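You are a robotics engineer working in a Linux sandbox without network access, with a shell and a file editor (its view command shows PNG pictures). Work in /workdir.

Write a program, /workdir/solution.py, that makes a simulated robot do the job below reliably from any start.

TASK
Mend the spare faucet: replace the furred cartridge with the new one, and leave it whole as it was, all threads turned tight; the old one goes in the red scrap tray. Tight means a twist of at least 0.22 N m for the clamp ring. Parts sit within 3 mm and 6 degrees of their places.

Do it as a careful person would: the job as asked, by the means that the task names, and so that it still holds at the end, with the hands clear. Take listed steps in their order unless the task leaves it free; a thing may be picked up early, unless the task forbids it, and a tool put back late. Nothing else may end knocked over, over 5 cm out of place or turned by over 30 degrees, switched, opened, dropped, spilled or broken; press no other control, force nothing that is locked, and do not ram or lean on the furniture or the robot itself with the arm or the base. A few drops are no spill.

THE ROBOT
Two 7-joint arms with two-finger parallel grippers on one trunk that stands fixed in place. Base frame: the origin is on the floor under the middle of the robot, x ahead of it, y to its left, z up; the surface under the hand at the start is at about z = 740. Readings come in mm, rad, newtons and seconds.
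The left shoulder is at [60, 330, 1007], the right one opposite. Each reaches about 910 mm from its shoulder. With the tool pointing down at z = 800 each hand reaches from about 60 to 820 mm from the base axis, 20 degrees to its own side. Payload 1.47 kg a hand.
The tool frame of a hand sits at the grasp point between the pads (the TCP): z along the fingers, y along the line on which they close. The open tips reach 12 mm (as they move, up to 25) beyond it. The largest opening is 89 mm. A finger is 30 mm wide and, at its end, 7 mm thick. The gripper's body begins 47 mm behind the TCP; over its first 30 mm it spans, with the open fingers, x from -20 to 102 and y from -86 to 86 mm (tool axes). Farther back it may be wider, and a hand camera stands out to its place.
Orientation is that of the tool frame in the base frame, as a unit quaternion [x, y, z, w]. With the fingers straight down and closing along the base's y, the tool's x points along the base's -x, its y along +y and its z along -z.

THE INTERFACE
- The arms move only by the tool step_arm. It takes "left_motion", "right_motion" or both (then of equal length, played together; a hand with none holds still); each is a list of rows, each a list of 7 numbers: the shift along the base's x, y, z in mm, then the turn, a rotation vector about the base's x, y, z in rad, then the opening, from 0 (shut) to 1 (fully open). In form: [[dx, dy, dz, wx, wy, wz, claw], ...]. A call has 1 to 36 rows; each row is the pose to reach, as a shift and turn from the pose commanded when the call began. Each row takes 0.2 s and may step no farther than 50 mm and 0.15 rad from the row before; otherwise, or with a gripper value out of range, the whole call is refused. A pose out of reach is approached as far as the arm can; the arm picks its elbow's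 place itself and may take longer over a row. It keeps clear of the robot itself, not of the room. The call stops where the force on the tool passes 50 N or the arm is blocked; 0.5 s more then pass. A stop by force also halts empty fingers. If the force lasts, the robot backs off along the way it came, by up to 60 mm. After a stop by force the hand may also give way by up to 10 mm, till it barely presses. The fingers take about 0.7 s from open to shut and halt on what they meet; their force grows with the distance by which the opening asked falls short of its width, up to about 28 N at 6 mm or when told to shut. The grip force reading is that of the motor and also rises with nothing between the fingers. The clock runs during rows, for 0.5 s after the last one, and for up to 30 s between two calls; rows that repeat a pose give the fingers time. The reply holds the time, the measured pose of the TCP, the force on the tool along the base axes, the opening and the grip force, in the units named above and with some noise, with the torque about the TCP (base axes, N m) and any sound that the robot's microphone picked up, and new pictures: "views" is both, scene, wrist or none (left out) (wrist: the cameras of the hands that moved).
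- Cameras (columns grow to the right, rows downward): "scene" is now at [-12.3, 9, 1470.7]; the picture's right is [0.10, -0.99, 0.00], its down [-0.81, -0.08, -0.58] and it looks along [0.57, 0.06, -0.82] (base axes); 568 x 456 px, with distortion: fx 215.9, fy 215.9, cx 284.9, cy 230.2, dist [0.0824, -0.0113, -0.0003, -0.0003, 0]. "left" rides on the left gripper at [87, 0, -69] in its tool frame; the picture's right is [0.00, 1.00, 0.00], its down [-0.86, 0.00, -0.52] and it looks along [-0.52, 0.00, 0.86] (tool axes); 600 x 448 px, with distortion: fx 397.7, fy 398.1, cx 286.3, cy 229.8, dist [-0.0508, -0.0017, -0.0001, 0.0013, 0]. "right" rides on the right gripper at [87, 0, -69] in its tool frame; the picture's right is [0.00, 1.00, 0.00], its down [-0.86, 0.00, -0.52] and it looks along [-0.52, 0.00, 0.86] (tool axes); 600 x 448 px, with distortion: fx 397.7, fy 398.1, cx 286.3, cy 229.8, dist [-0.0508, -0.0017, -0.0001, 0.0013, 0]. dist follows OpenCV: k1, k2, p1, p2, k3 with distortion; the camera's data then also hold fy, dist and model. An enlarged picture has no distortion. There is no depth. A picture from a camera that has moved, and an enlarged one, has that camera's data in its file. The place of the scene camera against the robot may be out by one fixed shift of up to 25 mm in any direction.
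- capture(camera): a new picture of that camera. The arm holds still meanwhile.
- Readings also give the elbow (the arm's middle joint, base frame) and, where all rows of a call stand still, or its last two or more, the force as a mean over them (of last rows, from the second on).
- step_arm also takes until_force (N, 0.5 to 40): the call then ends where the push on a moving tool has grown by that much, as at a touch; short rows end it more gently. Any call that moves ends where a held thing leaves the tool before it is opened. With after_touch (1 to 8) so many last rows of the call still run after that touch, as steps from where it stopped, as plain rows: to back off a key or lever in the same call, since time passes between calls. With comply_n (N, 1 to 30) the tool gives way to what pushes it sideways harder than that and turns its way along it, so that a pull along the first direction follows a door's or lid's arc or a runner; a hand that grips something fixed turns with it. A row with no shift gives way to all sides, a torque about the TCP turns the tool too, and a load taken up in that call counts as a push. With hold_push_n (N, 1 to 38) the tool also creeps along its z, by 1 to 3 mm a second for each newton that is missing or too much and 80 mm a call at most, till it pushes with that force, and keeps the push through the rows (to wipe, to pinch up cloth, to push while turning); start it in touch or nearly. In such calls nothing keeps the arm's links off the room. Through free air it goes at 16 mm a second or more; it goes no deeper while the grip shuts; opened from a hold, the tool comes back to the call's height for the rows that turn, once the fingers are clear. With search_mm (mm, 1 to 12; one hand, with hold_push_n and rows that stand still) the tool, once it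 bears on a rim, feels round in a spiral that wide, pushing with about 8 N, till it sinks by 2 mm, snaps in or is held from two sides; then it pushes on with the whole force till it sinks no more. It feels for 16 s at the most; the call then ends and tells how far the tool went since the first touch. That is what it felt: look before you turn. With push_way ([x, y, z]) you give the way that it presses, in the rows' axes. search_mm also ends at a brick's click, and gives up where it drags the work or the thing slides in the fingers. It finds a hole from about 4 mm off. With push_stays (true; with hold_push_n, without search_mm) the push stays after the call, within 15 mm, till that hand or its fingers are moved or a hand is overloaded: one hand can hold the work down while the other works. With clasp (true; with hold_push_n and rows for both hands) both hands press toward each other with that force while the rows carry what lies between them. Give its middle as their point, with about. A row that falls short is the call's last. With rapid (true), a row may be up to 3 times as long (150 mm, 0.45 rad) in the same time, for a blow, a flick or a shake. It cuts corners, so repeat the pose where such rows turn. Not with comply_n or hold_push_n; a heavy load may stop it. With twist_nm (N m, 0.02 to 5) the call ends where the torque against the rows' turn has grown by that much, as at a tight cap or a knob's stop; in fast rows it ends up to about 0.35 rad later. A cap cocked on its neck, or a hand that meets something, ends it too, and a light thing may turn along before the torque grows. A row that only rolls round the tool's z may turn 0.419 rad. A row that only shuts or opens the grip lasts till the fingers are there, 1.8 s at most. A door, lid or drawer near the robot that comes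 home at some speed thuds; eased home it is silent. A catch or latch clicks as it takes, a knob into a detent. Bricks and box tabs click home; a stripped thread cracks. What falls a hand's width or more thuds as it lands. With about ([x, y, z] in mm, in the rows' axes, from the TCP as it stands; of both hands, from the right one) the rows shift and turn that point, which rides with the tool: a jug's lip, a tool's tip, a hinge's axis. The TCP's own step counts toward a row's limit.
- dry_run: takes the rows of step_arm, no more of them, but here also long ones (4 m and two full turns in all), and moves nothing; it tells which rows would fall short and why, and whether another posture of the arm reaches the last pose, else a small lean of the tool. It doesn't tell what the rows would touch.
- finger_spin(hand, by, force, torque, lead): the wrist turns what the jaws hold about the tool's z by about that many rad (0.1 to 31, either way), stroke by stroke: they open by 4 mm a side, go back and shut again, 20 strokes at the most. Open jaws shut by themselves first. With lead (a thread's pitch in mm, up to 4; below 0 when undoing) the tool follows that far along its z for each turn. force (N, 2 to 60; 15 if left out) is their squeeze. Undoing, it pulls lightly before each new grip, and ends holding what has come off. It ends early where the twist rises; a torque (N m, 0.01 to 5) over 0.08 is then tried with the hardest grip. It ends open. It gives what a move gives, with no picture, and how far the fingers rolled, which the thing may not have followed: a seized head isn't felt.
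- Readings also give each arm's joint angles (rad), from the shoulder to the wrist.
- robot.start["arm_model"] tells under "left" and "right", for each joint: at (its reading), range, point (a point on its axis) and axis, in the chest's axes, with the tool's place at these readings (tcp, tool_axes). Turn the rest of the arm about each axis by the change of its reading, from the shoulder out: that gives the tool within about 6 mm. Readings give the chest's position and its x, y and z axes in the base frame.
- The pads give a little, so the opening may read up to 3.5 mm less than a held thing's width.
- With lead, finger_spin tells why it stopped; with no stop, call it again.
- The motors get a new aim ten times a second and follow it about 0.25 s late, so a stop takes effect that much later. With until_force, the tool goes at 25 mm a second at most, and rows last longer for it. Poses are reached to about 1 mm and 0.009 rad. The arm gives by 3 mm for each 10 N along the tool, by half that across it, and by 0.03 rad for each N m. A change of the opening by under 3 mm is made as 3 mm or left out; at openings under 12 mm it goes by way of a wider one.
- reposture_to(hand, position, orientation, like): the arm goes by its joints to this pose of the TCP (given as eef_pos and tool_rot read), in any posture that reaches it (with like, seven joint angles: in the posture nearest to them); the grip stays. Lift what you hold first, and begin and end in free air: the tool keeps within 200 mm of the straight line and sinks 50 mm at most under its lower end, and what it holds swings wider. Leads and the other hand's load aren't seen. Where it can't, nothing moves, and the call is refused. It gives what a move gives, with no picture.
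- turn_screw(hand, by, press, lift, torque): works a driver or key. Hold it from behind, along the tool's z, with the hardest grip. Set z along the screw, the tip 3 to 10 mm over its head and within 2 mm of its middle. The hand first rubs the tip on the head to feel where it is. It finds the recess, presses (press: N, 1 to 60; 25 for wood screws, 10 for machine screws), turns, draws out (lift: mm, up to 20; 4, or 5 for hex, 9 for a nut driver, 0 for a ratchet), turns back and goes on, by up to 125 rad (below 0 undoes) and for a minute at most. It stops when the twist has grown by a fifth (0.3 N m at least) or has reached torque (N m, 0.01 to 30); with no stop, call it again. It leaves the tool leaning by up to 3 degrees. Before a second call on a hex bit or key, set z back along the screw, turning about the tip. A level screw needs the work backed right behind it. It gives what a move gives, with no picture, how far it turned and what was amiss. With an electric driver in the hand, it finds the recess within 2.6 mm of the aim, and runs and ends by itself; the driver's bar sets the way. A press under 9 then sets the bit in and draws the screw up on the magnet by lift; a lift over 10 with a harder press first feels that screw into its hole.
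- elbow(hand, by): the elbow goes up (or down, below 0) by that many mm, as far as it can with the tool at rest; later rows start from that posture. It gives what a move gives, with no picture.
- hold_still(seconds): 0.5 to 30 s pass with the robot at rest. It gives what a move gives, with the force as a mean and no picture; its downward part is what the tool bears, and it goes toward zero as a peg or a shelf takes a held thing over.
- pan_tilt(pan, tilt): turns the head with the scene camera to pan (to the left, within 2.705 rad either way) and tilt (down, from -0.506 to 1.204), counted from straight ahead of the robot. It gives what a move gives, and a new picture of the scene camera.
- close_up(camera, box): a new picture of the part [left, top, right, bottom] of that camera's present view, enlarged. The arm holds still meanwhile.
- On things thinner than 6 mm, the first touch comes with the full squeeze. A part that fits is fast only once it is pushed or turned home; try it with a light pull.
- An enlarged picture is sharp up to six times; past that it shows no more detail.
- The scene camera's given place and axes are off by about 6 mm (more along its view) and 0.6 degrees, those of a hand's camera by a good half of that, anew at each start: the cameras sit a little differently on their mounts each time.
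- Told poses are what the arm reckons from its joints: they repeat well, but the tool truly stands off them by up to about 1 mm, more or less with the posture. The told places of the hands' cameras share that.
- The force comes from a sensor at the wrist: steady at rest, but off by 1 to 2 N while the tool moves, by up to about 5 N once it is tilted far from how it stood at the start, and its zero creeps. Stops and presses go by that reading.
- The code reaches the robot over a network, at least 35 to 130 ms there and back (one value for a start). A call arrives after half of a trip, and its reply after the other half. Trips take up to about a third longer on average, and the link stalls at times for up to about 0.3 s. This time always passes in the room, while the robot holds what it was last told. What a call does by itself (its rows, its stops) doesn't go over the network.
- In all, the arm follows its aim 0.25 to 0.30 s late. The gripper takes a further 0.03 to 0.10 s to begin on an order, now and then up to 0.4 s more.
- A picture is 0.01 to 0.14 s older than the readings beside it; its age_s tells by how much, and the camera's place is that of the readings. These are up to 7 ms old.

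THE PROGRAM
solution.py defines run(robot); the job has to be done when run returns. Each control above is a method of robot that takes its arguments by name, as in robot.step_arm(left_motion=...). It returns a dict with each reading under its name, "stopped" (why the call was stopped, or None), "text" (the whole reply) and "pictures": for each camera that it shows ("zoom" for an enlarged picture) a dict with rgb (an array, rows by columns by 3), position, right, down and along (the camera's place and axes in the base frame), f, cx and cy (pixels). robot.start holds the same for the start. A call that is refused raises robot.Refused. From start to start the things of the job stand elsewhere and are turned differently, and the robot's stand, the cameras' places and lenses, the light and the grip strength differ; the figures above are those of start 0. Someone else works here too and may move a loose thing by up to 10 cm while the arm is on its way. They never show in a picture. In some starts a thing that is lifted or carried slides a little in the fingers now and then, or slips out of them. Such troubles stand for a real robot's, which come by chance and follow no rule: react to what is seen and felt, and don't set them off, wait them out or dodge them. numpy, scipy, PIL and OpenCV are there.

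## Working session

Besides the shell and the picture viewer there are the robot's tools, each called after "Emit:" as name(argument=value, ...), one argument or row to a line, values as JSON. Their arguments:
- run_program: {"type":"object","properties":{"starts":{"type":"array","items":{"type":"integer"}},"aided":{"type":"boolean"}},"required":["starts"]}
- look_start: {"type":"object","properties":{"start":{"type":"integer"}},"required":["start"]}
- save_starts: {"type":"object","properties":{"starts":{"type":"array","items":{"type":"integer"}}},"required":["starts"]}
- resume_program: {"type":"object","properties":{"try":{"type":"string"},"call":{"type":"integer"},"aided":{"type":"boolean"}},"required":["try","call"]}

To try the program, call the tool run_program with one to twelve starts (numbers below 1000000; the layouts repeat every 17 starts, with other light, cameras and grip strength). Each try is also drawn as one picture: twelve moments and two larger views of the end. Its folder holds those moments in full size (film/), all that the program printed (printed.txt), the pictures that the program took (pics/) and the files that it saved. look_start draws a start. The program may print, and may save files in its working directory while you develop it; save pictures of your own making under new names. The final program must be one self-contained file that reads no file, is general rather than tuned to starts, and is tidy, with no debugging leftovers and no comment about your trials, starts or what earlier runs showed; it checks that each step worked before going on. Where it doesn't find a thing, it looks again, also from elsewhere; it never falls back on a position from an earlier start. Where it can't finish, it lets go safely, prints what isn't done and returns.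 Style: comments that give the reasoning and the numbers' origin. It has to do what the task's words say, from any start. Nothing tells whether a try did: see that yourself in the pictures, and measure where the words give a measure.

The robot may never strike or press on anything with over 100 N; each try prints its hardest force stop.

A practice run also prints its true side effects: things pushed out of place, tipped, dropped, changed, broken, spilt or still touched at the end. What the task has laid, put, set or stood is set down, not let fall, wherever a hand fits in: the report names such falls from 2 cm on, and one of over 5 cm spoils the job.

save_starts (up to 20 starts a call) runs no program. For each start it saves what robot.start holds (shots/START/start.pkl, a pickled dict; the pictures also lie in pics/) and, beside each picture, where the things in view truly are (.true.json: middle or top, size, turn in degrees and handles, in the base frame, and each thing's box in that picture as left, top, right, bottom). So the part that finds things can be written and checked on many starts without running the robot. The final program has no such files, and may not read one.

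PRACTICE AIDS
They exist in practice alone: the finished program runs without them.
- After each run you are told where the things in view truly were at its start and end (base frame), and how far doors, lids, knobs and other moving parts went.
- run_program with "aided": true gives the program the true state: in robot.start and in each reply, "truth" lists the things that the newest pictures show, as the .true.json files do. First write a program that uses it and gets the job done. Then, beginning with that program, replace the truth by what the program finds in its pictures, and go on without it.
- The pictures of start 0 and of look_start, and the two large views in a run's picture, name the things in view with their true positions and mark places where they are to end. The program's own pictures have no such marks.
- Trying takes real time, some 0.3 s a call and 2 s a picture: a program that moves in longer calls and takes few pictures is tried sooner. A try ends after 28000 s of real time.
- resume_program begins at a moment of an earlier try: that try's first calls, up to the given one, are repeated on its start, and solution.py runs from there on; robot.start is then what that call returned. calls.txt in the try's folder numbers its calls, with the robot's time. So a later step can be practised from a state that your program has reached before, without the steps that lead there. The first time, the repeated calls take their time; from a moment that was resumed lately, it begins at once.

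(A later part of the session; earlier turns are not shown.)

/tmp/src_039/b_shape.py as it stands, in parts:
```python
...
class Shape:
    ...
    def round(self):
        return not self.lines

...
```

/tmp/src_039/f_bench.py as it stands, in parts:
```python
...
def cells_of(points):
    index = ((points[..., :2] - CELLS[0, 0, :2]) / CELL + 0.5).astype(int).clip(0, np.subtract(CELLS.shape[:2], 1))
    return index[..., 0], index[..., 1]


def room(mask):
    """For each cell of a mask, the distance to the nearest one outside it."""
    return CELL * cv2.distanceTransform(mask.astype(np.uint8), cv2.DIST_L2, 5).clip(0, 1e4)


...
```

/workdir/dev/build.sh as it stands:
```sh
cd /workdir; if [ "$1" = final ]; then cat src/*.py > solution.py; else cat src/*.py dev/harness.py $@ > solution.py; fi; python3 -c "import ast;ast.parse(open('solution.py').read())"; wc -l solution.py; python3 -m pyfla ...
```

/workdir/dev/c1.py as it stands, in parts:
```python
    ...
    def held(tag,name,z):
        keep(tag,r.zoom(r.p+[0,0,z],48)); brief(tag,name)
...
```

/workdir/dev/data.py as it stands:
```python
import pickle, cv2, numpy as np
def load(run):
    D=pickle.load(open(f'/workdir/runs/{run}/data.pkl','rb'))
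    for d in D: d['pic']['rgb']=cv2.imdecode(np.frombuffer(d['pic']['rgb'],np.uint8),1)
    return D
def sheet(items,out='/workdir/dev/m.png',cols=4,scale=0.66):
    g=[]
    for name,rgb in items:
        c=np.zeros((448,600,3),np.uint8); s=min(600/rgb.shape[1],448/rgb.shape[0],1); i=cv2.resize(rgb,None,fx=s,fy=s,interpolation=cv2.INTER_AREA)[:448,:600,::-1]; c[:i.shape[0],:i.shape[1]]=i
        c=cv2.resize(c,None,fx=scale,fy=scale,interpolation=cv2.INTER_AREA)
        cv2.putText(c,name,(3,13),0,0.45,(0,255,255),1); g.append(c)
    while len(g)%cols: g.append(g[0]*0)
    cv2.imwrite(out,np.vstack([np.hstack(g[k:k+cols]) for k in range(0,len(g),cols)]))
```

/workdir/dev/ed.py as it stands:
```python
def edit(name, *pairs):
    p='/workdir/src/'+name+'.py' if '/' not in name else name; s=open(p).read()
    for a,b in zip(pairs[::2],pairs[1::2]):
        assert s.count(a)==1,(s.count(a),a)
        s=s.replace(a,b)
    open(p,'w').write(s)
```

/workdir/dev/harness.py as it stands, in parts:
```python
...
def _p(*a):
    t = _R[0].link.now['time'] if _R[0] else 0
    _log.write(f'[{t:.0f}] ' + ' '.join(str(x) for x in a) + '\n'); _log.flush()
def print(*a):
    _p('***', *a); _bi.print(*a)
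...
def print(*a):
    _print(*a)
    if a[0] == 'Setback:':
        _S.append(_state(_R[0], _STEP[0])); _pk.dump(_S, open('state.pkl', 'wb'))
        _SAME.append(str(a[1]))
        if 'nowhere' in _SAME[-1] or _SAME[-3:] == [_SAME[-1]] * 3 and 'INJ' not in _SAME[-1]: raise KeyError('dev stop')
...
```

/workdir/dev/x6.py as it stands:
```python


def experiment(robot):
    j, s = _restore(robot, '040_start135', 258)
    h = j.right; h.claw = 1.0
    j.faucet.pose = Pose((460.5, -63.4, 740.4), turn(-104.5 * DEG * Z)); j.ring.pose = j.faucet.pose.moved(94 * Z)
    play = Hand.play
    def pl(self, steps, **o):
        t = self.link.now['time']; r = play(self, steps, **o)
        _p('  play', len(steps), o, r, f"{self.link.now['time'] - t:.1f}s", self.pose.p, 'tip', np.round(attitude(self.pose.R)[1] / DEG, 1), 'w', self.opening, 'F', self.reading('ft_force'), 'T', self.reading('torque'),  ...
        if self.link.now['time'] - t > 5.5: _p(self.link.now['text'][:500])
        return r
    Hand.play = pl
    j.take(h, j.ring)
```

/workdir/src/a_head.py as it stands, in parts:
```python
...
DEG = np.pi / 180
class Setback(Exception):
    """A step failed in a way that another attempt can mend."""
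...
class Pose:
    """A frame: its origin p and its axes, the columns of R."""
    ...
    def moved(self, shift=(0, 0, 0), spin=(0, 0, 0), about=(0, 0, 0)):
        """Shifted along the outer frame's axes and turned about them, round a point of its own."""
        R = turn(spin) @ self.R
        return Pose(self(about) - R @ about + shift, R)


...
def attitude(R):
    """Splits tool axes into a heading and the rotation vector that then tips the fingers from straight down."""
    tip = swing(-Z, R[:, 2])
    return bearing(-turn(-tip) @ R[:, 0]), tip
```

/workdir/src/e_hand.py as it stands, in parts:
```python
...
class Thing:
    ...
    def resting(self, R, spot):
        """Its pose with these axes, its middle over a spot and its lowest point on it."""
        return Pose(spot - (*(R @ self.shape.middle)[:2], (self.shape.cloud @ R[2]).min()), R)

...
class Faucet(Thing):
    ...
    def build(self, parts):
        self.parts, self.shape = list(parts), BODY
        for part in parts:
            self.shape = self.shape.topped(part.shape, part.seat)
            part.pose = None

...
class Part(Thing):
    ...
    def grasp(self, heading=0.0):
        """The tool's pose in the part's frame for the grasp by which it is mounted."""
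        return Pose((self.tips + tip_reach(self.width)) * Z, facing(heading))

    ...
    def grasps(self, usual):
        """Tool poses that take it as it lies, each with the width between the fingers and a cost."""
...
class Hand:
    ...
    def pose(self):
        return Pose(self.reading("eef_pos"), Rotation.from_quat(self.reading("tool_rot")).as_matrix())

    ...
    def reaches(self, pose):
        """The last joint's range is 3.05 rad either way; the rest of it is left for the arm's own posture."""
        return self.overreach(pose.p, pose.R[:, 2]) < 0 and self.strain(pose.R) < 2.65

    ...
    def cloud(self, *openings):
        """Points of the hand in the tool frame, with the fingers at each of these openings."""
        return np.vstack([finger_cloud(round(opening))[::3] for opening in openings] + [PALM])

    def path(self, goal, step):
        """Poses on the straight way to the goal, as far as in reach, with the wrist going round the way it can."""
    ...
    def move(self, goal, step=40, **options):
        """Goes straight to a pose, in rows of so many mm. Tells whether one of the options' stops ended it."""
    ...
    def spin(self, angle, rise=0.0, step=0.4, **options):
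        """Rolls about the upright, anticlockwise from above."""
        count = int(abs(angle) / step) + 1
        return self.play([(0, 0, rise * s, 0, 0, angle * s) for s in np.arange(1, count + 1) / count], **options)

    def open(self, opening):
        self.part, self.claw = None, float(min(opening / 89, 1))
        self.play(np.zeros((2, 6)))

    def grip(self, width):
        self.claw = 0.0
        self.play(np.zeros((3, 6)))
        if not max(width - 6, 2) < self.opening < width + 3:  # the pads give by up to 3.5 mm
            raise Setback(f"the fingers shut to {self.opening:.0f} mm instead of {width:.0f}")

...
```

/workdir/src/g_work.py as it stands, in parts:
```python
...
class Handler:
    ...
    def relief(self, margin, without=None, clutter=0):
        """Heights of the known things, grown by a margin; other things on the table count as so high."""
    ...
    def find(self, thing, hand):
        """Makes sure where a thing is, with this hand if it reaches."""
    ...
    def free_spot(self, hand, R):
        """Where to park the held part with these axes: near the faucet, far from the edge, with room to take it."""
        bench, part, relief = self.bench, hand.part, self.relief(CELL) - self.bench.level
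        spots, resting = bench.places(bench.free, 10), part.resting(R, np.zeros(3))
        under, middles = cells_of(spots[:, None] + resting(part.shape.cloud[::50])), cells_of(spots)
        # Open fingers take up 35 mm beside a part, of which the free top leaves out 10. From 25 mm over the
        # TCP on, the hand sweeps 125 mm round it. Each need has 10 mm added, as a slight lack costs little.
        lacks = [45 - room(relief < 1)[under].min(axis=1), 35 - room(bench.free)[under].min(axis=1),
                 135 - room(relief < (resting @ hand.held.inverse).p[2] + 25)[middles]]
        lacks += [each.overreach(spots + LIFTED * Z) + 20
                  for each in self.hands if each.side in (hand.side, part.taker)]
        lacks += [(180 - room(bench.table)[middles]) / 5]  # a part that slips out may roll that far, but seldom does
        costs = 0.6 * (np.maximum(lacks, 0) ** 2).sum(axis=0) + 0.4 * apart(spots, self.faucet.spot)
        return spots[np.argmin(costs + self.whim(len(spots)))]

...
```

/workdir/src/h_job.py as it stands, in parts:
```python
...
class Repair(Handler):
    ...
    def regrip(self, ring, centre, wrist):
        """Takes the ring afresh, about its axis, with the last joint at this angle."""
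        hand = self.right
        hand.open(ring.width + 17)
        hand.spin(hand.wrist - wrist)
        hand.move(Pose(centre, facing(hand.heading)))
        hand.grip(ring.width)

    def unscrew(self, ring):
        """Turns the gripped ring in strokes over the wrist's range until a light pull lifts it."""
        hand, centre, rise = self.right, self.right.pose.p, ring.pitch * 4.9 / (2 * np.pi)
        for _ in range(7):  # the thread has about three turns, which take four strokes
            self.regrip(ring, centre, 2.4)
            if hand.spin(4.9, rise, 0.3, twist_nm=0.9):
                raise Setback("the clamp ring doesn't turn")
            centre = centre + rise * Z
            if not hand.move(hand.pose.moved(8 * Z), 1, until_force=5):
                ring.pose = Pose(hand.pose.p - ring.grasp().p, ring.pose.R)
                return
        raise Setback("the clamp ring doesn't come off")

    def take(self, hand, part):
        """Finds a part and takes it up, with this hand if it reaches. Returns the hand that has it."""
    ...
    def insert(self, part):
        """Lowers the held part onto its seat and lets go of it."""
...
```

Emit:
resume_program(
  try="040_start135",
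  call=142,
  aided=true,
)

```text
start 135: the program ran to its end; ended at 327 s after 20 calls; force stops 0; side effects: spare ring is still touched; picture: runs/041_start135/film.png
truly, at the start (base frame, mm): spare faucet middle [453.0, -99.0, 790.0], turned -104.0 degrees; new cartridge middle [395.0, -355.0, 783.0], turned -84.0 degrees; dome cover middle [461.0, -65.0, 844.0], turned -104.0 degrees; faucet lever middle [453.0, -97.0, 878.0], turned -104.0 degrees; scrap tray top [489.0, 258.0, 744.0], turned -106.0 degrees; red scrap tray middle [489.0, 258.0, 755.0], turned -106.0 degrees; white parts tray middle [409.0, -394.0, 747.0], turned -84.0 degrees; faucet leaflet middle [764.0, -18.0, 873.0], turned -105.0 degrees
truly, at the end (base frame, mm): spare faucet middle [452.0, -98.0, 790.0], turned -102.0 degrees; new cartridge middle [395.0, -355.0, 783.0], turned -84.0 degrees; clamp ring middle [460.0, -63.0, 873.0], turned -149.0 degrees; dome cover middle [401.0, 89.0, 755.0], turned -103.0 degrees; faucet lever middle [561.0, 69.0, 754.0], turned -89.0 degrees; furred cartridge middle [460.0, -64.0, 845.0], turned -105.0 degrees; scrap tray top [489.0, 258.0, 744.0], turned -106.0 degrees; faucet leaflet middle [764.0, -18.0, 873.0], turned -105.0 degrees; red scrap tray middle [489.0, 258.0, 755.0], turned -106.0 degrees; white parts tray middle [409.0, -394.0, 747.0], turned -84.0 degrees
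```

```bash
cd /workdir; cut -c1-330 runs/041_start135/log.txt
```

```text
[292]   play 1 {} False 0.9s [460.2 -64.2 909.8] tip [ 0.2 -0.1  0. ] w 88.7 F [0.9, 0.3, 0.2] T [-0.05, 0.15, 0.0] q [-0.257, 0.147, 0.871, 2.098, -0.134, 0.949, -0.883]
[292] confirm clamp ring True [460.7 -62.2 835.9] err [-0.3  2.8  1.9] tilt 0.0/0 q [-0.3  0.1  0.9] 0.61/162 cpu 0.2
[293]   play 1 {} False 1.4s [460.3 -61.2 884.5] tip [ 0.2  0.4 -0. ] w 88.7 F [1.0, 0.6, 0.0] T [-0.08, 0.15, 0.0] q [-0.229, 0.211, 0.85, 2.115, -0.194, 0.899, -0.838]
[294]   play 1 {} False 0.9s [460.9 -62.3 860.6] tip [-0.3 -0.2  0. ] w 88.7 F [0.6, 0.5, 0.1] T [-0.07, 0.11, 0.01] q [-0.201, 0.26, 0.82, 2.14, -0.262, 0.841, -0.791]
[295]   play 2 {} False 1.2s [461.  -62.5 860.6] tip [-0.3 -0.2  0. ] w 68.8 F [0.8, 0.4, 0.1] T [-0.06, 0.13, 0.01] q [-0.201, 0.26, 0.82, 2.142, -0.262, 0.84, -0.791]
[296]   play 1 {'until_force': 3.5} False 0.9s [460.9 -62.7 861.5] tip [ 0.2 -0.1  0. ] w 68.8 F [0.8, 0.5, 0.1] T [-0.08, 0.12, -0.01] q [-0.208, 0.253, 0.826, 2.147, -0.25, 0.833, -0.801]
[298]   play 3 {} False 1.7s [460.5 -62.5 861.7] tip [ 0.2  0.1 -0. ] w 46.0 F [-2.0, -0.3, 1.1] T [-0.05, 0.13, -0.02] q [-0.208, 0.255, 0.826, 2.143, -0.248, 0.836, -0.803]
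[298] grip right clamp ring at [460.5 -62.5 861.7] hd -90 lean 0 w 46.0 spare 22 cpu 0.2
[299]   play 2 {} False 1.2s [461.6 -62.5 861.7] tip [ 0.2  0.1 -0. ] w 64.4 F [0.7, 0.4, 0.1] T [-0.06, 0.11, 0.0] q [-0.208, 0.258, 0.824, 2.142, -0.25, 0.838, -0.803]
[302]   play 9 {} False 2.5s [461.4 -62.9 861.6] tip [-0.3  0.2  0. ] w 64.4 F [0.8, 0.5, 0.0] T [-0.07, 0.15, 0.01] q [0.215, 0.194, 0.384, 2.14, -0.099, 0.829, 2.302]
[302]   play 1 {} False 0.9s [459.9 -61.7 861.5] tip [ 0.2 -0.3  0. ] w 64.4 F [0.7, 0.2, 0.1] T [-0.04, 0.12, 0.0] q [0.213, 0.187, 0.387, 2.155, -0.096, 0.812, 2.297]
[304]   play 3 {} False 1.4s [460.4 -61.7 861.8] tip [ 0.2 -0.4  0. ] w 46.4 F [1.0, 0.2, 0.3] T [-0.02, 0.13, -0.01] q [0.213, 0.185, 0.387, 2.155, -0.098, 0.81, 2.299]
[310]   play 17 {'twist_nm': 0.9} False 6.1s [459.2 -63.4 862.6] tip [-0.2 -0.2  0. ] w 46.0 F [-1.1, -1.3, 0.0] T [-0.08, 0.18, -0.64] q [-0.49, 0.384, 1.141, 2.136, -0.459, 0.89, -2.328]
[310] time: 309.9
left_eef_pos: [330.9, 479.7, 1082.0]
left_tool_rot: [-0.707, 0.707, 0.0, 0.0]
left_ft_force: [-0.6, 0.2, -0.4]
left_torque: [-0.02, -0.07, 0.0]
left_gripper_width: 88.7
left_grip_force: 0.1
left_joint angles: [0.342, -0.728, -0.564, 2.213, -0.363, 1.573, -1.67]
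left_elbow: [-83.0, 410.9, 1255.2]
right_eef_pos: [459.2, -63.4, 862.6]
right_tool_rot: [-0.055, 0.998, -0.002, 0.002]
right_ft_force: [-1.1, -1.3, 0.0]
right_torque: [-0.08, 0.18, -0.64]
right_gripper_width: 46.0
right_grip_f
[312]   play 9 {'until_force': 5} True 1.6s [459.6 -63.  862.8] tip [-0.2 -0.2  0. ] w 46.0 F [0.7, -1.5, 0.0] T [-0.1, 0.13, 0.0] q [-0.487, 0.387, 1.14, 2.133, -0.464, 0.895, -2.337]
[313]   play 2 {} False 1.3s [460.2 -61.9 863. ] tip [-0.2 -0.2  0. ] w 64.4 F [0.7, 0.4, 0.1] T [-0.07, 0.12, 0.0] q [-0.483, 0.391, 1.138, 2.128, -0.466, 0.897, -2.335]
[316]   play 12 {} False 3.0s [459.7 -62.2 862.5] tip [ 0.3  0.  -0. ] w 64.4 F [0.8, 0.3, 0.3] T [-0.06, 0.12, 0.01] q [0.194, 0.187, 0.407, 2.152, -0.094, 0.817, 2.131]
[317]   play 1 {} False 0.9s [461.1 -62.  862.6] tip [-0.2 -0.   0. ] w 64.4 F [0.8, 0.2, 0.1] T [-0.03, 0.13, 0.0] q [0.195, 0.194, 0.405, 2.142, -0.106, 0.827, 2.136]
[318]   play 3 {} False 1.7s [460.  -62.6 862.4] tip [ 0.1  0.2 -0. ] w 45.6 F [-1.9, -0.3, 1.1] T [-0.08, 0.19, -0.01] q [0.192, 0.188, 0.407, 2.147, -0.096, 0.826, 2.126]
[322]   play 17 {'twist_nm': 0.9} False 4.0s [460.3 -62.9 863.3] tip [-0.3 -0.1  0. ] w 45.6 F [-0.6, -1.1, -0.1] T [-0.11, 0.15, -0.01] q [-0.49, 0.394, 1.145, 2.126, -0.468, 0.904, -2.508]
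[325]   play 9 {'until_force': 5} False 2.5s [461.  -62.1 872.1] tip [-0.1 -0.   0. ] w 45.6 F [0.6, 0.0, -0.5] T [-0.04, 0.11, -0.01] q [-0.508, 0.379, 1.166, 2.119, -0.445, 0.918, -2.519]
[325] unscrew [461.  -62.1 872.1] cpu 0.1
[327]   play 6 {'until_force': 25} False 1.8s [460.7 -62.3 892.4] tip [-0.1 -0.   0. ] w 45.6 F [0.8, 0.2, -0.6] T [-0.04, 0.13, 0.0] q [-0.555, 0.339, 1.216, 2.098, -0.393, 0.96, -2.555]
[327] lift clamp ring [460.7 -62.3 892.4] cpu 0.0
[327] END cpu 1.03317893
```

```bash
cd /workdir; python3 - <<'E'
s=open('dev/x6.py').read()
s=s.replace("    j.take(h, j.ring)\n","""    j.find(j.ring, h); j.grip(h, j.ring); c = h.pose.p
    if not h.move(h.pose.moved(8 * Z), 1, until_force=5): return _p('FREE')
    j.regrip(j.ring, c, 2.4)
    for k in range(16):
        h.spin(0.3, 0.07)
    h.move(h.pose.moved(8 * Z), 1, until_force=5)
""")
open('dev/x6.py','w').write(s)
E
bash dev/build.sh dev/x6.py
```

```text
1676 solution.py
```

Emit:
resume_program(
  try="040_start135",
  call=142,
  aided=true,
)

```text
start 135: the program ran to its end; ended at 322 s after 29 calls; force stops 0; side effects: spare ring is still touched; picture: runs/042_start135/film.png
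truly, at the start (base frame, mm): spare faucet middle [453.0, -99.0, 790.0], turned -104.0 degrees; new cartridge middle [395.0, -355.0, 783.0], turned -84.0 degrees; dome cover middle [461.0, -65.0, 844.0], turned -104.0 degrees; faucet lever middle [453.0, -97.0, 878.0], turned -104.0 degrees; scrap tray top [489.0, 258.0, 744.0], turned -106.0 degrees; red scrap tray middle [489.0, 258.0, 755.0], turned -106.0 degrees; white parts tray middle [409.0, -394.0, 747.0], turned -84.0 degrees; faucet leaflet middle [764.0, -18.0, 873.0], turned -105.0 degrees
truly, at the end (base frame, mm): spare faucet middle [453.0, -99.0, 790.0], turned -103.0 degrees; new cartridge middle [395.0, -355.0, 783.0], turned -84.0 degrees; clamp ring middle [460.0, -63.0, 852.0], turned -162.0 degrees; dome cover middle [401.0, 89.0, 755.0], turned -103.0 degrees; faucet lever middle [561.0, 69.0, 754.0], turned -89.0 degrees; furred cartridge middle [461.0, -64.0, 846.0], turned -106.0 degrees; scrap tray top [489.0, 258.0, 744.0], turned -106.0 degrees; faucet leaflet middle [764.0, -18.0, 873.0], turned -105.0 degrees; red scrap tray middle [489.0, 258.0, 755.0], turned -106.0 degrees; white parts tray middle [409.0, -394.0, 747.0], turned -84.0 degrees
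```

```bash
cd /workdir; cut -c1-250 runs/042_start135/log.txt
```

```text
[292]   play 1 {} False 0.9s [460.2 -64.1 909.8] tip [ 0.2 -0.1  0. ] w 88.7 F [1.0, 0.4, 0.1] T [-0.07, 0.15, 0.01] q [-0.257, 0.147, 0.871, 2.098, -0.136, 0.949, -0.883]
[292] confirm clamp ring True [460.8 -62.2 835.9] err [-0.2  2.8  1.9] tilt 0.0/0 q [-0.3  0.1  0.9] 0.60/161 cpu 0.2
[293]   play 1 {} False 1.5s [460.9 -61.8 884.2] tip [-0.2  0.3  0. ] w 88.7 F [1.0, 0.3, 0.2] T [-0.04, 0.15, -0.01] q [-0.225, 0.216, 0.846, 2.11, -0.206, 0.904, -0.829]
[294]   play 1 {} False 1.1s [461.3 -62.4 861.2] tip [ 0.2 -0.   0. ] w 88.7 F [1.4, 0.2, 0.4] T [-0.05, 0.19, -0.01] q [-0.206, 0.258, 0.824, 2.143, -0.253, 0.836, -0.798]
[296]   play 2 {} False 1.5s [460.8 -62.1 861.3] tip [ 0.2 -0.   0. ] w 68.8 F [0.8, 0.3, 0.1] T [-0.06, 0.13, 0.0] q [-0.206, 0.257, 0.824, 2.143, -0.251, 0.836, -0.798]
[297]   play 1 {'until_force': 3.5} False 0.8s [460.8 -62.1 861.3] tip [ 0.2 -0.   0. ] w 68.8 F [0.8, 0.4, 0.2] T [-0.06, 0.13, 0.0] q [-0.206, 0.257, 0.824, 2.143, -0.251, 0.836, -0.798]
[298]   play 3 {} False 1.7s [460.6 -62.1 861.4] tip [ 0.2  0.1 -0. ] w 46.0 F [0.6, 0.3, 0.1] T [-0.07, 0.13, 0.01] q [-0.206, 0.257, 0.824, 2.142, -0.25, 0.838, -0.799]
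[298] grip right clamp ring at [460.6 -62.1 861.4] hd -90 lean 0 w 46.0 spare 22 cpu 0.2
[300]   play 9 {'until_force': 5} True 1.4s [460.7 -62.  861.5] tip [ 0.2  0.1 -0. ] w 46.0 F [0.8, 0.4, 0.2] T [-0.06, 0.13, 0.0] q [-0.206, 0.257, 0.824, 2.142, -0.25, 0.838, -0.799]
[301]   play 2 {} False 1.3s [460.7 -62.1 861.4] tip [ 0.2  0.1 -0. ] w 64.4 F [0.9, 0.3, 0.2] T [-0.05, 0.14, 0.0] q [-0.206, 0.257, 0.824, 2.142, -0.25, 0.838, -0.799]
[303]   play 8 {} False 2.2s [461.1 -62.5 861.4] tip [ 0.   0.2 -0. ] w 64.4 F [0.9, 0.1, 0.0] T [-0.03, 0.13, 0.0] q [0.215, 0.194, 0.384, 2.143, -0.094, 0.824, 2.29]
[304]   play 1 {} False 0.9s [460.1 -61.2 861.5] tip [ 0.1  0.2 -0. ] w 64.4 F [0.8, 0.2, 0.1] T [-0.04, 0.13, 0.0] q [0.215, 0.192, 0.387, 2.145, -0.094, 0.822, 2.288]
[306]   play 3 {} False 1.7s [460.5 -62.  861.4] tip [ 0. -0.  0.] w 46.4 F [0.8, 0.2, 0.1] T [-0.06, 0.13, 0.0] q [0.215, 0.19, 0.386, 2.149, -0.098, 0.819, 2.288]
[307]   play 1 {} False 0.8s [460.1 -62.1 861.4] tip [ 0. -0.  0.] w 46.4 F [0.2, -0.2, 0.2] T [-0.05, 0.11, 0.0] q [0.19, 0.192, 0.412, 2.149, -0.105, 0.82, 1.99]
[308]   play 1 {} False 0.9s [459.7 -62.3 861.5] tip [ 0. -0.  0.] w 46.4 F [0.1, -0.5, 0.3] T [-0.06, 0.15, 0.0] q [0.166, 0.192, 0.436, 2.15, -0.112, 0.82, 1.698]
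[308]   play 1 {} False 0.9s [459.4 -62.6 861.5] tip [-0.1  0.1  0. ] w 46.4 F [-2.6, -2.1, 1.5] T [-0.04, 0.12, -0.02] q [0.141, 0.195, 0.463, 2.149, -0.12, 0.826, 1.408]
[309]   play 1 {} False 0.8s [459.3 -62.9 861.2] tip [ 0.   0.2 -0. ] w 46.4 F [-3.2, -2.4, 1.7] T [-0.08, 0.12, -0.02] q [0.051, 0.206, 0.555, 2.147, -0.143, 0.829, 1.121]
[310]   play 1 {} False 0.9s [459.2 -63.4 861.3] tip [-0.2  0.   0. ] w 46.4 F [-2.0, -1.6, 0.3] T [-0.09, 0.14, -0.01] q [0.024, 0.206, 0.583, 2.15, -0.159, 0.827, 0.834]
[311]   play 1 {} False 0.9s [459.3 -63.7 861.5] tip [-0.1  0.3  0. ] w 46.4 F [-2.3, -3.6, 0.2] T [-0.07, 0.17, 0.0] q [-0.005, 0.213, 0.613, 2.147, -0.162, 0.833, 0.538]
[312]   play 1 {} False 0.9s [459.6 -64.1 861.4] tip [-0.2  0.3  0. ] w 46.4 F [-3.0, -5.1, 1.3] T [-0.07, 0.21, 0.01] q [-0.037, 0.218, 0.642, 2.145, -0.173, 0.836, 0.241]
[313]   play 1 {} False 0.9s [460.  -64.2 861.4] tip [-0.3  0.4  0. ] w 46.0 F [-1.8, -3.2, 0.1] T [-0.11, 0.17, 0.0] q [-0.066, 0.225, 0.674, 2.143, -0.187, 0.84, -0.047]
[314]   play 1 {} False 0.8s [460.1 -64.1 861.7] tip [-0.2  0.   0. ] w 46.0 F [-0.4, -3.0, 0.2] T [-0.11, 0.15, 0.0] q [-0.098, 0.227, 0.707, 2.147, -0.201, 0.834, -0.335]
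[314]   play 1 {} False 0.9s [460.7 -64.1 862.1] tip [-0.1  0.2  0. ] w 46.0 F [-0.4, -3.9, 0.1] T [-0.13, 0.14, -0.01] q [-0.131, 0.236, 0.742, 2.143, -0.215, 0.84, -0.627]
[315]   play 1 {} False 0.9s [460.9 -64.  861.7] tip [-0.2  0.2  0. ] w 46.0 F [-0.7, -3.2, -0.1] T [-0.12, 0.15, 0.0] q [-0.206, 0.257, 0.824, 2.14, -0.253, 0.846, -0.902]
[316]   play 1 {} False 0.8s [461.  -64.  862.1] tip [-0.2  0.3  0. ] w 46.0 F [0.1, -2.8, -0.8] T [-0.11, 0.12, 0.0] q [-0.246, 0.267, 0.866, 2.138, -0.271, 0.852, -1.19]
[317]   play 1 {} False 0.9s [461.1 -63.9 861.9] tip [-0.1  0.3  0. ] w 46.0 F [0.1, -3.3, 0.0] T [-0.11, 0.14, -0.01] q [-0.286, 0.283, 0.909, 2.136, -0.295, 0.857, -1.47]
[318]   play 1 {} False 0.9s [460.8 -63.5 862.8] tip [ 0.1 -0.   0. ] w 46.0 F [1.4, -3.1, -1.0] T [-0.11, 0.12, 0.0] q [-0.333, 0.293, 0.96, 2.142, -0.319, 0.853, -1.756]
[319]   play 1 {} False 0.8s [461.  -63.6 862. ] tip [-0.5 -0.2  0. ] w 46.0 F [0.6, -3.3, -0.8] T [-0.12, 0.14, -0.01] q [-0.368, 0.318, 1.002, 2.135, -0.363, 0.867, -2.023]
[320]   play 1 {} False 0.9s [460.9 -63.6 862.5] tip [-0.3  0.1  0. ] w 46.0 F [2.3, -2.6, -1.0] T [-0.1, 0.09, 0.01] q [-0.442, 0.361, 1.084, 2.128, -0.417, 0.888, -2.279]
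[322]   play 9 {'until_force': 5} False 2.5s [460.9 -62.1 870.7] tip [-0.1  0.2  0. ] w 46.0 F [0.8, 0.0, -0.6] T [-0.05, 0.12, 0.0] q [-0.456, 0.347, 1.103, 2.121, -0.396, 0.904, -2.293]
[322] END cpu 1.18315842
```

```bash
cd /workdir; python3 - <<'E'
s=open('dev/x6.py').read()
s=s[:s.index("    j.find(j.ring")]+"""    j.find(j.ring, h); j.grip(h, j.ring); c = h.pose.p
    j.regrip(j.ring, c, 2.4)
    for k in range(4):
        h.spin(1.19, 0.29, 0.3, twist_nm=0.9)
    h.move(h.pose.moved(8 * Z), 1, until_force=5)
"""
open('dev/x6.py','w').write(s)
E
bash dev/build.sh dev/x6.py
```

```text
1675 solution.py
```

Emit:
resume_program(
  try="040_start135",
  call=142,
  aided=true,
)

```text
start 135: the program ran to its end; ended at 315 s after 16 calls; force stops 0; side effects: spare ring is still touched; picture: runs/043_start135/film.png
truly, at the start (base frame, mm): spare faucet middle [453.0, -99.0, 790.0], turned -104.0 degrees; new cartridge middle [395.0, -355.0, 783.0], turned -84.0 degrees; dome cover middle [461.0, -65.0, 844.0], turned -104.0 degrees; faucet lever middle [453.0, -97.0, 878.0], turned -104.0 degrees; scrap tray top [489.0, 258.0, 744.0], turned -106.0 degrees; red scrap tray middle [489.0, 258.0, 755.0], turned -106.0 degrees; white parts tray middle [409.0, -394.0, 747.0], turned -84.0 degrees; faucet leaflet middle [764.0, -18.0, 873.0], turned -105.0 degrees
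truly, at the end (base frame, mm): spare faucet middle [453.0, -98.0, 790.0], turned -102.0 degrees; new cartridge middle [395.0, -355.0, 783.0], turned -84.0 degrees; clamp ring middle [460.0, -62.0, 851.0], turned -70.0 degrees; dome cover middle [401.0, 89.0, 755.0], turned -103.0 degrees; faucet lever middle [561.0, 69.0, 754.0], turned -89.0 degrees; furred cartridge middle [460.0, -63.0, 846.0], turned -103.0 degrees; scrap tray top [489.0, 258.0, 744.0], turned -106.0 degrees; faucet leaflet middle [764.0, -18.0, 873.0], turned -105.0 degrees; red scrap tray middle [489.0, 258.0, 755.0], turned -106.0 degrees; white parts tray middle [409.0, -394.0, 747.0], turned -84.0 degrees
```

```bash
cd /workdir; cut -c1-250 runs/043_start135/log.txt | tail -n +8 | grep play
```

```text
[299]   play 2 {} False 1.2s [461.5 -62.6 861.3] tip [ 0.2  0.1 -0. ] w 64.4 F [0.8, 0.4, 0.2] T [-0.06, 0.13, 0.0] q [-0.208, 0.258, 0.824, 2.142, -0.251, 0.838, -0.801]
[302]   play 9 {} False 2.5s [461.8 -62.6 861.1] tip [ 0.2 -0.   0. ] w 64.4 F [0.8, 0.3, 0.2] T [-0.06, 0.14, 0.02] q [0.213, 0.192, 0.384, 2.147, -0.096, 0.815, 2.292]
[302]   play 1 {} False 0.9s [459.3 -61.1 860.8] tip [-0.2  0.   0. ] w 64.4 F [0.7, 0.3, 0.2] T [-0.06, 0.12, -0.02] q [0.218, 0.19, 0.386, 2.149, -0.103, 0.82, 2.299]
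[304]   play 3 {} False 1.5s [460.4 -61.7 861.2] tip [-0.2 -0.1  0. ] w 46.4 F [3.6, 0.7, 0.1] T [-0.04, 0.21, 0.02] q [0.218, 0.192, 0.384, 2.147, -0.105, 0.822, 2.3]
[306]   play 4 {'twist_nm': 0.9} False 2.3s [458.9 -63.2 860.8] tip [-0.2 -0.1  0. ] w 46.0 F [-1.6, -1.5, 0.3] T [-0.17, 0.21, -0.57] q [0.054, 0.202, 0.553, 2.154, -0.15, 0.822, 1.154]
[308]   play 4 {'twist_nm': 0.9} False 2.0s [460.3 -63.3 861.6] tip [-0.1 -0.1  0. ] w 46.7 F [-0.7, -3.9, 0.4] T [-0.27, 0.05, -0.32] q [-0.108, 0.229, 0.721, 2.15, -0.209, 0.829, 0.002]
[310]   play 4 {'twist_nm': 0.9} False 2.0s [458.1 -60.2 862.2] tip [ 0.3  0.1 -0. ] w 47.1 F [-2.3, 0.7, 0.1] T [-0.06, 0.2, -0.28] q [-0.253, 0.265, 0.878, 2.145, -0.269, 0.841, -1.147]
[312]   play 4 {'twist_nm': 0.9} False 2.0s [460.6 -63.6 862.2] tip [-0.2  0.2  0. ] w 46.7 F [-1.4, -4.3, 1.2] T [-0.04, 0.13, -0.16] q [-0.454, 0.37, 1.1, 2.128, -0.429, 0.892, -2.232]
[315]   play 9 {'until_force': 5} False 2.5s [460.2 -61.5 870.6] tip [-0.2  0.1  0. ] w 46.7 F [0.7, -0.2, -0.8] T [-0.06, 0.09, 0.0] q [-0.466, 0.354, 1.117, 2.121, -0.41, 0.906, -2.244]
```

```bash
cd /workdir; python3 - <<'E'
s=open('dev/x6.py').read()
s=s[:s.index("    j.find(j.ring")]+"""    j.find(j.ring, h); j.grip(h, j.ring); c = h.pose.p
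    h.move(h.pose.moved(8 * Z), 1, until_force=5)
    j.regrip(j.ring, c, 2.4)
    for k in range(4):
        h.spin(1.19, 0.29, 0.3, twist_nm=0.9)
    h.move(h.pose.moved(8 * Z), 1, until_force=5)
"""
open('dev/x6.py','w').write(s)
E
bash dev/build.sh dev/x6.py
```

```text
1676 solution.py
```

Emit:
resume_program(
  try="040_start135",
  call=142,
  aided=true,
)

```text
start 135: the program ran to its end; ended at 314 s after 17 calls; force stops 0; side effects: spare ring is still touched; picture: runs/044_start135/film.png
truly, at the start (base frame, mm): spare faucet middle [453.0, -99.0, 790.0], turned -104.0 degrees; new cartridge middle [395.0, -355.0, 783.0], turned -84.0 degrees; dome cover middle [461.0, -65.0, 844.0], turned -104.0 degrees; faucet lever middle [453.0, -97.0, 878.0], turned -104.0 degrees; scrap tray top [489.0, 258.0, 744.0], turned -106.0 degrees; red scrap tray middle [489.0, 258.0, 755.0], turned -106.0 degrees; white parts tray middle [409.0, -394.0, 747.0], turned -84.0 degrees; faucet leaflet middle [764.0, -18.0, 873.0], turned -105.0 degrees
truly, at the end (base frame, mm): spare faucet middle [453.0, -99.0, 790.0], turned -103.0 degrees; new cartridge middle [395.0, -355.0, 783.0], turned -84.0 degrees; clamp ring middle [460.0, -63.0, 852.0], turned -165.0 degrees; dome cover middle [401.0, 89.0, 755.0], turned -103.0 degrees; faucet lever middle [561.0, 69.0, 754.0], turned -89.0 degrees; furred cartridge middle [460.0, -64.0, 846.0], turned -106.0 degrees; scrap tray top [489.0, 258.0, 744.0], turned -106.0 degrees; faucet leaflet middle [764.0, -18.0, 873.0], turned -105.0 degrees; red scrap tray middle [489.0, 258.0, 755.0], turned -106.0 degrees; white parts tray middle [409.0, -394.0, 747.0], turned -84.0 degrees
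```

```bash
cd /workdir; cut -c1-250 runs/044_start135/log.txt | tail -n +8 | grep play
```

```text
[300]   play 9 {'until_force': 5} True 1.4s [460.6 -62.6 861.6] tip [-0.2  0.1  0. ] w 45.6 F [0.8, 0.3, 0.8] T [-0.06, 0.19, 0.0] q [-0.202, 0.258, 0.822, 2.14, -0.255, 0.845, -0.798]
[301]   play 2 {} False 1.3s [460.6 -62.7 861.6] tip [-0.2  0.1  0. ] w 64.4 F [0.8, 0.2, 0.3] T [-0.04, 0.13, 0.0] q [-0.202, 0.258, 0.822, 2.14, -0.255, 0.845, -0.798]
[303]   play 8 {} False 2.3s [461.5 -62.8 861.7] tip [ 0.2  0.2 -0. ] w 64.4 F [0.7, 0.4, 0.1] T [-0.07, 0.12, 0.0] q [0.211, 0.192, 0.386, 2.145, -0.094, 0.822, 2.283]
[304]   play 1 {} False 0.9s [459.9 -62.5 860.9] tip [ 0.1  0.2 -0. ] w 64.4 F [0.9, 0.3, 0.2] T [-0.05, 0.14, 0.0] q [0.211, 0.19, 0.387, 2.149, -0.093, 0.82, 2.279]
[306]   play 3 {} False 1.4s [460.2 -62.8 861. ] tip [-0.1  0.1  0. ] w 46.4 F [0.9, 0.5, 0.2] T [-0.04, 0.11, 0.0] q [0.213, 0.19, 0.386, 2.147, -0.098, 0.822, 2.283]
[307]   play 4 {'twist_nm': 0.9} False 1.5s [459.4 -63.1 861.7] tip [-0.2 -0.1  0. ] w 46.4 F [0.1, -0.5, 0.2] T [-0.09, 0.12, -0.01] q [0.054, 0.202, 0.553, 2.15, -0.15, 0.826, 1.133]
[308]   play 4 {'twist_nm': 0.9} False 1.4s [459.6 -64.5 861. ] tip [ 0.2  0.1 -0. ] w 46.4 F [0.3, -3.8, 0.1] T [-0.12, 0.14, -0.01] q [-0.065, 0.216, 0.67, 2.154, -0.178, 0.824, -0.042]
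[310]   play 4 {'twist_nm': 0.9} False 1.5s [461.  -64.7 862. ] tip [-0.2 -0.   0. ] w 46.4 F [1.5, -3.0, 0.0] T [-0.13, 0.12, 0.0] q [-0.241, 0.26, 0.857, 2.145, -0.267, 0.843, -1.164]
[311]   play 4 {'twist_nm': 0.9} False 1.5s [460.3 -63.5 862.5] tip [-0.2 -0.2  0. ] w 45.6 F [1.7, -2.3, -0.2] T [-0.1, 0.1, 0.0] q [-0.436, 0.349, 1.077, 2.136, -0.408, 0.878, -2.251]
[314]   play 9 {'until_force': 5} False 2.5s [459.7 -62.5 870.5] tip [-0.2 -0.1  0. ] w 45.6 F [0.9, 0.1, -0.7] T [-0.06, 0.12, 0.0] q [-0.45, 0.332, 1.094, 2.129, -0.384, 0.894, -2.262]
```

```bash
cd /workdir; cat dev/vt.py; cat dev/t38.py
```

```text
import sys; sys.path.insert(0,'/workdir/dev')
from data import *
import glob
for f in sorted(glob.glob('/workdir/src/*.py')): exec(compile(open(f).read(),f,'exec'))
np.set_printoptions(precision=2,suppress=True,linewidth=170)
def overlay(view,shape,pose,up=1,im=None):
    if im is None:
        im=cv2.resize(view.rgb,None,fx=up,fy=up,interpolation=cv2.INTER_CUBIC).copy()
        im=(255*(im/255.)**0.75).astype(np.uint8)
    pts,px,n=view.trace(shape,pose,2.0); k=view.shows(pose(pts)); pts,px,n=pts[k],px[k],n[k]
    if len(pts):
        off,w=view.match(px,n,max(0.5*view.scale(pose.p),1.5))
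        for q,o,ww in zip(px,off,w):
            good=ww>0.4 and abs(o)<max(0.35*view.scale(pose.p),0.8)
            cv2.circle(im,tuple(np.round(((q+0.5)*up-0.5)*8).astype(int)),10,(0,255,0) if good else (255,0,0),-1,cv2.LINE_AA,3)
    return im
def tpose(t,k=0):
    a=t['yaw']*DEG; c=np.array(t['centre'],float)
    return Pose([*(c[:2]-k*level(a)[:2]),t['foot_top_z'][0]],turn(a*Z))
def mkview(d,corr=Pose()):
    v=View(d['pic'],corr); v.hide(Pose(d['p'],d['R'])(finger_cloud(round(d['w'])))); return v
RUNS=['017_start1','017_start13','017_start15']+[f'018_start{k}' for k in (0,2,5,6,8,9,10,13)]+['020_start10']
def dv(d):
    v=View(d['pic'],Pose(*d['corr'])); v.depth=d['depth'].astype(np.float32); return v
class _Rb: start=pickle.load(open('/workdir/shots/3/start.pkl','rb'))
PARTS={p.name:p for p in Repair(_Rb).things if isinstance(p,Part)}
def faucet_of(d):
    f=Faucet('faucet',BODY); f.build([PARTS[n] for n in d['parts']]); f.pose=d['faucet'] and Pose(*d['faucet']); return f

_J=Repair(_Rb); _J.bench.level=740.3
def sight(*a,**k): return _J.sight(*a,**k)
exec(open('/workdir/dev/vt.py').read())
import sys,json,os
R=['025_start0','037_start1','031_start2','031_start3','023_start4','037_start5','018_start6','023_start7','037_start8','035_start9','037_start10','024_start11','023_start12','035_start13','024_start14','017_start15','023_start16']
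g=[]
for run in R:
    n=int(run.split('start')[1]); st=pickle.load(open(f'/workdir/shots/{n}/start.pkl','rb'))
    class Rb: start=st
    j=Repair(Rb); T={}
    for d in pickle.load(open(f'/workdir/runs/{run}/data.pkl','rb')):
        for k,v in d['truth'].items(): T.setdefault(k,v)
    f=sorted(glob.glob(f'/workdir/runs/{run}/pics/*scene.png')); f=[x for x in f if not os.path.basename(x).startswith('000')][0]
    pic=json.load(open(f[:-4]+'.json')); pic['rgb']=cv2.imread(f)[...,::-1]
    j.bench.link=lambda *a,**k:{'pictures':{'scene':pic}}; j.go_home=lambda *a:None
    j.faucet.pose=tpose(T['spare faucet'],35); j.faucet.spot=j.faucet.pose(j.faucet.shape.middle); j.view_table(j.faucet)
    if 'new cartridge' in T: j.new.pose=tpose(T['new cartridge'])
    t=T['scrap tray']; j.tray.pose=Pose((*t['top'][:2],740),turn(t['yaw']*DEG*Z))
    b=j.bench; im=b.rgb.copy(); im[~b.table]//=3; out=[]
    for p in (j.lever,j.dome,j.ring,j.old):
        j.faucet.build(j.faucet.parts[:-1]); h=j.right; h.part=p; h.held=p.grasp().inverse
        Rr=j.axes_to_rest(h,h.usual); s=j.free_spot(h,Rr); p.pose=p.resting(Rr,s); im[cells_of(p.pose(p.shape.cloud))]=(0,255,0) if p is not j.old else (255,255,0)
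        gap=room(j.relief(CELL,without=p)<741)[cells_of(p.pose(p.shape.cloud))].min()
        out.append(f"edge {room(b.table)[cells_of(s)]:.0f} far {apart(s,j.faucet.pose.p):.0f} gap {gap:.0f}")
    print(run,out,flush=True)
    im=cv2.resize(im[::-1,::-1,::-1][:420,60:740],None,fx=.6,fy=.6,interpolation=cv2.INTER_AREA); cv2.putText(im,str(n),(4,14),0,0.5,(0,255,255)); g.append(im)
while len(g)%4: g.append(g[0]*0)
cv2.imwrite('dev/m.png',np.vstack([np.hstack(g[k:k+4]) for k in range(0,len(g),4)]))
```

```bash
cd /workdir; cat > dev/t40.py <<'E'
exec(open('/workdir/dev/vt.py').read())
run='040_start134'
s=pickle.load(open(f'/workdir/runs/{run}/state.pkl','rb'))[0]
class Fake: start=s['start']
j=Repair(Fake); N={t.name:t for t in j.things}; P=lambda p:p and Pose(*p)
j.faucet.build([N[n] for n in s['parts']])
for n,(p,spot) in s['things'].items(): N[n].pose,N[n].spot=P(p),spot
b=j.bench; b.level,b.shift,b.first,b.free,b.table=(s[k] for k in ('level','shift','first','free','table'))
for t in j.things: print(t.name,t.pose and (t.pose.p,t.pose.yaw/DEG))
h=j.right; part=j.lever; relief=j.relief(3,without=part)
for pose,width,cost in part.grasps(h.usual):
    if cost<100:
        c=h.cloud(width+11,width+22); pts=pose(c); hr=pts[:,2]-relief[cells_of(pts)]; k=hr.argmin()
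        print(round(attitude(pose.R)[0]/DEG),round(cost),h.reaches(pose),hr.min().round(1),c[k],pts[k])
im=b.first.copy(); im[~b.table]//=3
for t in j.things:
    if t.pose: im[cells_of(t.pose(t.shape.cloud))]//=2
im[cells_of(part.pose(part.grasp()(h.cloud(60))))]=(0,255,0)
cv2.imwrite('dev/m.png',im[::-1,::-1,::-1])
E
python3 dev/t40.py
```

```text
faucet (array([505.46, -51.59, 740.69]), np.float64(-89.02227445866424))
leaflet (array([638.  , -16.  , 740.69]), np.float64(0.0))
furred cartridge (array([453.5 , 265.18, 744.01]), np.float64(-89.41471474022204))
new cartridge None
clamp ring None
dome cover None
lever (array([ 720.28, -337.42,  740.23]), np.float64(-89.99063532925683))
scrap tray (array([451.02, 264.7 , 740.69]), np.float64(-81.54443118237685))
-90 69 True -222.3 [102.  54. -47.] [ 774.24 -218.31  783.34]
-90 0 True -157.0 [110.  50. -77.] [ 770.24 -227.41  843.73]
-90 69 True 3.0 [-15.    24.5   22.99] [ 744.76 -352.15  743.67]
90 47 True 3.0 [-15.    24.5   22.99] [ 695.75 -322.42  743.74]
```

View /workdir/dev/m.png

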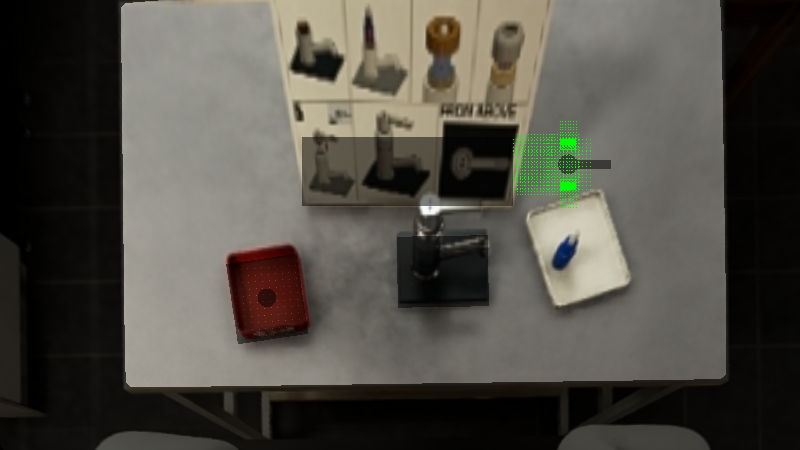

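```bash
cd /workdir; python3 dev/t38.py > /tmp/before.txt; python3 - <<'E'
import sys; sys.path.insert(0,'dev')
from ed import edit
edit('g_work','''        under, middles = cells_of(spots[:, None] + resting(part.shape.cloud[::50])), cells_of(spots)
        # Open fingers take up 35 mm beside a part, of which the free top leaves out 10. From 25 mm over the
        # TCP on, the hand sweeps 125 mm round it. Each need has 10 mm added, as a slight lack costs little.
        lacks = [45 - room(relief < 1)[under].min(axis=1), 35 - room(bench.free)[under].min(axis=1),
                 135 - room(relief < (resting @ hand.held.inverse).p[2] + 25)[middles]]
''','''        under = cells_of(spots[:, None] + resting(part.shape.cloud[::50]))
        # Open fingers take up 35 mm beside a part, of which the free top leaves out 10. From 25 mm over the
        # TCP on, the hand takes up 110. Each need has 10 mm added, as a slight lack costs little.
        needs = [(45, relief < 1), (35, bench.free), (120, relief < (resting @ hand.held.inverse).p[2] + 25)]
        lacks = [need - room(mask)[under].min(axis=1) for need, mask in needs]
''','''room(bench.table)[middles]) / 5]  # a part that slips out may roll that far, but seldom does''','''room(bench.table)[cells_of(spots)]) / 5]  # a lesser need: room for a fallen part to roll''')
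edit('h_job','''        """Turns the gripped ring in strokes over the wrist's range until a light pull lifts it."""
        hand, centre, rise = self.right, self.right.pose.p, ring.pitch * 4.9 / (2 * np.pi)
        for _ in range(7):  # the thread has about three turns, which take four strokes
            self.regrip(ring, centre, 2.4)
            if hand.spin(4.9, rise, 0.3, twist_nm=0.9):
                raise Setback("the clamp ring doesn't turn")
            centre = centre + rise * Z
            if not hand.move(hand.pose.moved(8 * Z), 1, until_force=5):
                ring.pose = Pose(hand.pose.p - ring.grasp().p, ring.pose.R)
                return
        raise Setback("the clamp ring doesn't come off")
''','''        """Turns the gripped ring in strokes over the wrist's range until a light pull lifts it."""
        hand, rise = self.right, ring.pitch * 4.9 / (2 * np.pi)
        for _ in range(8):  # the thread has about three turns, which take four strokes
            if not hand.move(hand.pose.moved(8 * Z), 1, until_force=5):
                ring.pose = ring.pose.moved(8 * Z)
                return
            self.regrip(ring, ring.pose(ring.grasp().p), 2.4)
            if hand.spin(4.9, rise, 0.3, twist_nm=0.9):
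                raise Setback("the clamp ring doesn't turn")
            ring.pose = ring.pose.moved(rise * Z)
        raise Setback("the clamp ring doesn't come off")
''')
E
python3 dev/t38.py > /tmp/after.txt; paste -d'\n' /tmp/before.txt /tmp/after.txt
```

```text
025_start0 ['edge 342 far 222 gap 52', 'edge 192 far 162 gap 58', 'edge 260 far 326 gap 44', 'edge 282 far 154 gap 44']
025_start0 ['edge 342 far 239 gap 61', 'edge 182 far 174 gap 68', 'edge 272 far 160 gap 38', 'edge 112 far 162 gap 45']
037_start1 ['edge 364 far 251 gap 66', 'edge 158 far 158 gap 70', 'edge 286 far 365 gap 46', 'edge 104 far 183 gap 60']
037_start1 ['edge 374 far 273 gap 88', 'edge 256 far 391 gap 51', 'edge 149 far 171 gap 70', 'edge 104 far 183 gap 60']
031_start2 ['edge 112 far 174 gap 41', 'edge 302 far 233 gap 61', 'edge 132 far 476 gap 149', 'edge 172 far 142 gap 32']
031_start2 ['edge 112 far 192 gap 51', 'edge 122 far 486 gap 156', 'edge 302 far 242 gap 74', 'edge 62 far 157 gap 44']
031_start3 ['edge 182 far 435 gap 120', 'edge 158 far 163 gap 70', 'edge 182 far 417 gap 51', 'edge 88 far 152 gap 45']
031_start3 ['edge 182 far 435 gap 120', 'edge 182 far 417 gap 47', 'edge 148 far 166 gap 71', 'edge 78 far 160 gap 48']
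023_start4 ['edge 142 far 168 gap 40', 'edge 252 far 361 gap 109', 'edge 162 far 437 gap 48', 'edge 112 far 181 gap 50']
023_start4 ['edge 222 far 386 gap 116', 'edge 162 far 175 gap 78', 'edge 150 far 445 gap 129', 'edge 112 far 181 gap 50']
037_start5 ['edge 342 far 238 gap 45', 'edge 248 far 158 gap 58', 'edge 158 far 165 gap 38', 'edge 100 far 203 gap 46']
037_start5 ['edge 352 far 260 gap 67', 'edge 138 far 174 gap 63', 'edge 238 far 167 gap 50', 'edge 100 far 203 gap 46']
018_start6 ['edge 140 far 176 gap 45', 'edge 136 far 453 gap 147', 'edge 136 far 440 gap 50', 'edge 80 far 155 gap 44']
018_start6 ['edge 130 far 198 gap 53', 'edge 136 far 453 gap 147', 'edge 136 far 440 gap 50', 'edge 80 far 159 gap 44']
023_start7 ['edge 288 far 358 gap 80', 'edge 166 far 160 gap 58', 'edge 256 far 161 gap 38', 'edge 96 far 242 gap 45']
023_start7 ['edge 248 far 394 gap 120', 'edge 156 far 172 gap 50', 'edge 246 far 159 gap 38', 'edge 86 far 160 gap 45']
037_start8 ['edge 282 far 349 gap 79', 'edge 138 far 163 gap 70', 'edge 172 far 431 gap 40', 'edge 118 far 202 gap 43']
037_start8 ['edge 252 far 375 gap 109', 'edge 128 far 176 gap 62', 'edge 162 far 435 gap 39', 'edge 118 far 202 gap 43']
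035_start9 ['edge 118 far 165 gap 34', 'edge 108 far 224 gap 53', 'edge 138 far 457 gap 161', 'edge 78 far 180 gap 48']
035_start9 ['edge 108 far 258 gap 66', 'edge 128 far 174 gap 64', 'edge 138 far 457 gap 146', 'edge 88 far 154 gap 42']
037_start10 ['edge 350 far 164 gap 43', 'edge 200 far 164 gap 56', 'edge 310 far 274 gap 92', 'edge 130 far 157 gap 45']
037_start10 ['edge 170 far 194 gap 54', 'edge 260 far 174 gap 47', 'edge 350 far 172 gap 42', 'edge 120 far 154 gap 44']
024_start11 ['edge 140 far 467 gap 179', 'edge 140 far 462 gap 107', 'edge 104 far 165 gap 52', 'edge 64 far 159 gap 36']
024_start11 ['edge 140 far 467 gap 179', 'edge 140 far 462 gap 107', 'edge 104 far 165 gap 52', 'edge 64 far 159 gap 36']
023_start12 ['edge 126 far 167 gap 34', 'edge 226 far 169 gap 52', 'edge 346 far 214 gap 45', 'edge 76 far 158 gap 52']
023_start12 ['edge 106 far 181 gap 52', 'edge 216 far 170 gap 54', 'edge 146 far 440 gap 151', 'edge 76 far 158 gap 42']
035_start13 ['edge 164 far 175 gap 46', 'edge 192 far 389 gap 179', 'edge 180 far 403 gap 48', 'edge 102 far 157 gap 58']
035_start13 ['edge 154 far 189 gap 58', 'edge 192 far 389 gap 179', 'edge 180 far 403 gap 48', 'edge 102 far 157 gap 58']
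024_start14 ['edge 106 far 237 gap 50', 'edge 138 far 159 gap 49', 'edge 132 far 481 gap 161', 'edge 98 far 163 gap 38']
024_start14 ['edge 96 far 251 gap 64', 'edge 118 far 172 gap 56', 'edge 132 far 481 gap 161', 'edge 98 far 163 gap 46']
017_start15 ['edge 288 far 378 gap 86', 'edge 254 far 154 gap 68', 'edge 134 far 163 gap 56', 'edge 132 far 211 gap 48']
017_start15 ['edge 248 far 412 gap 126', 'edge 168 far 453 gap 58', 'edge 254 far 164 gap 66', 'edge 164 far 156 gap 49']
023_start16 ['edge 336 far 167 gap 46', 'edge 186 far 163 gap 56', 'edge 338 far 264 gap 95', 'edge 158 far 202 gap 54']
023_start16 ['edge 356 far 187 gap 43', 'edge 176 far 176 gap 66', 'edge 266 far 167 gap 38', 'edge 158 far 202 gap 54']
```

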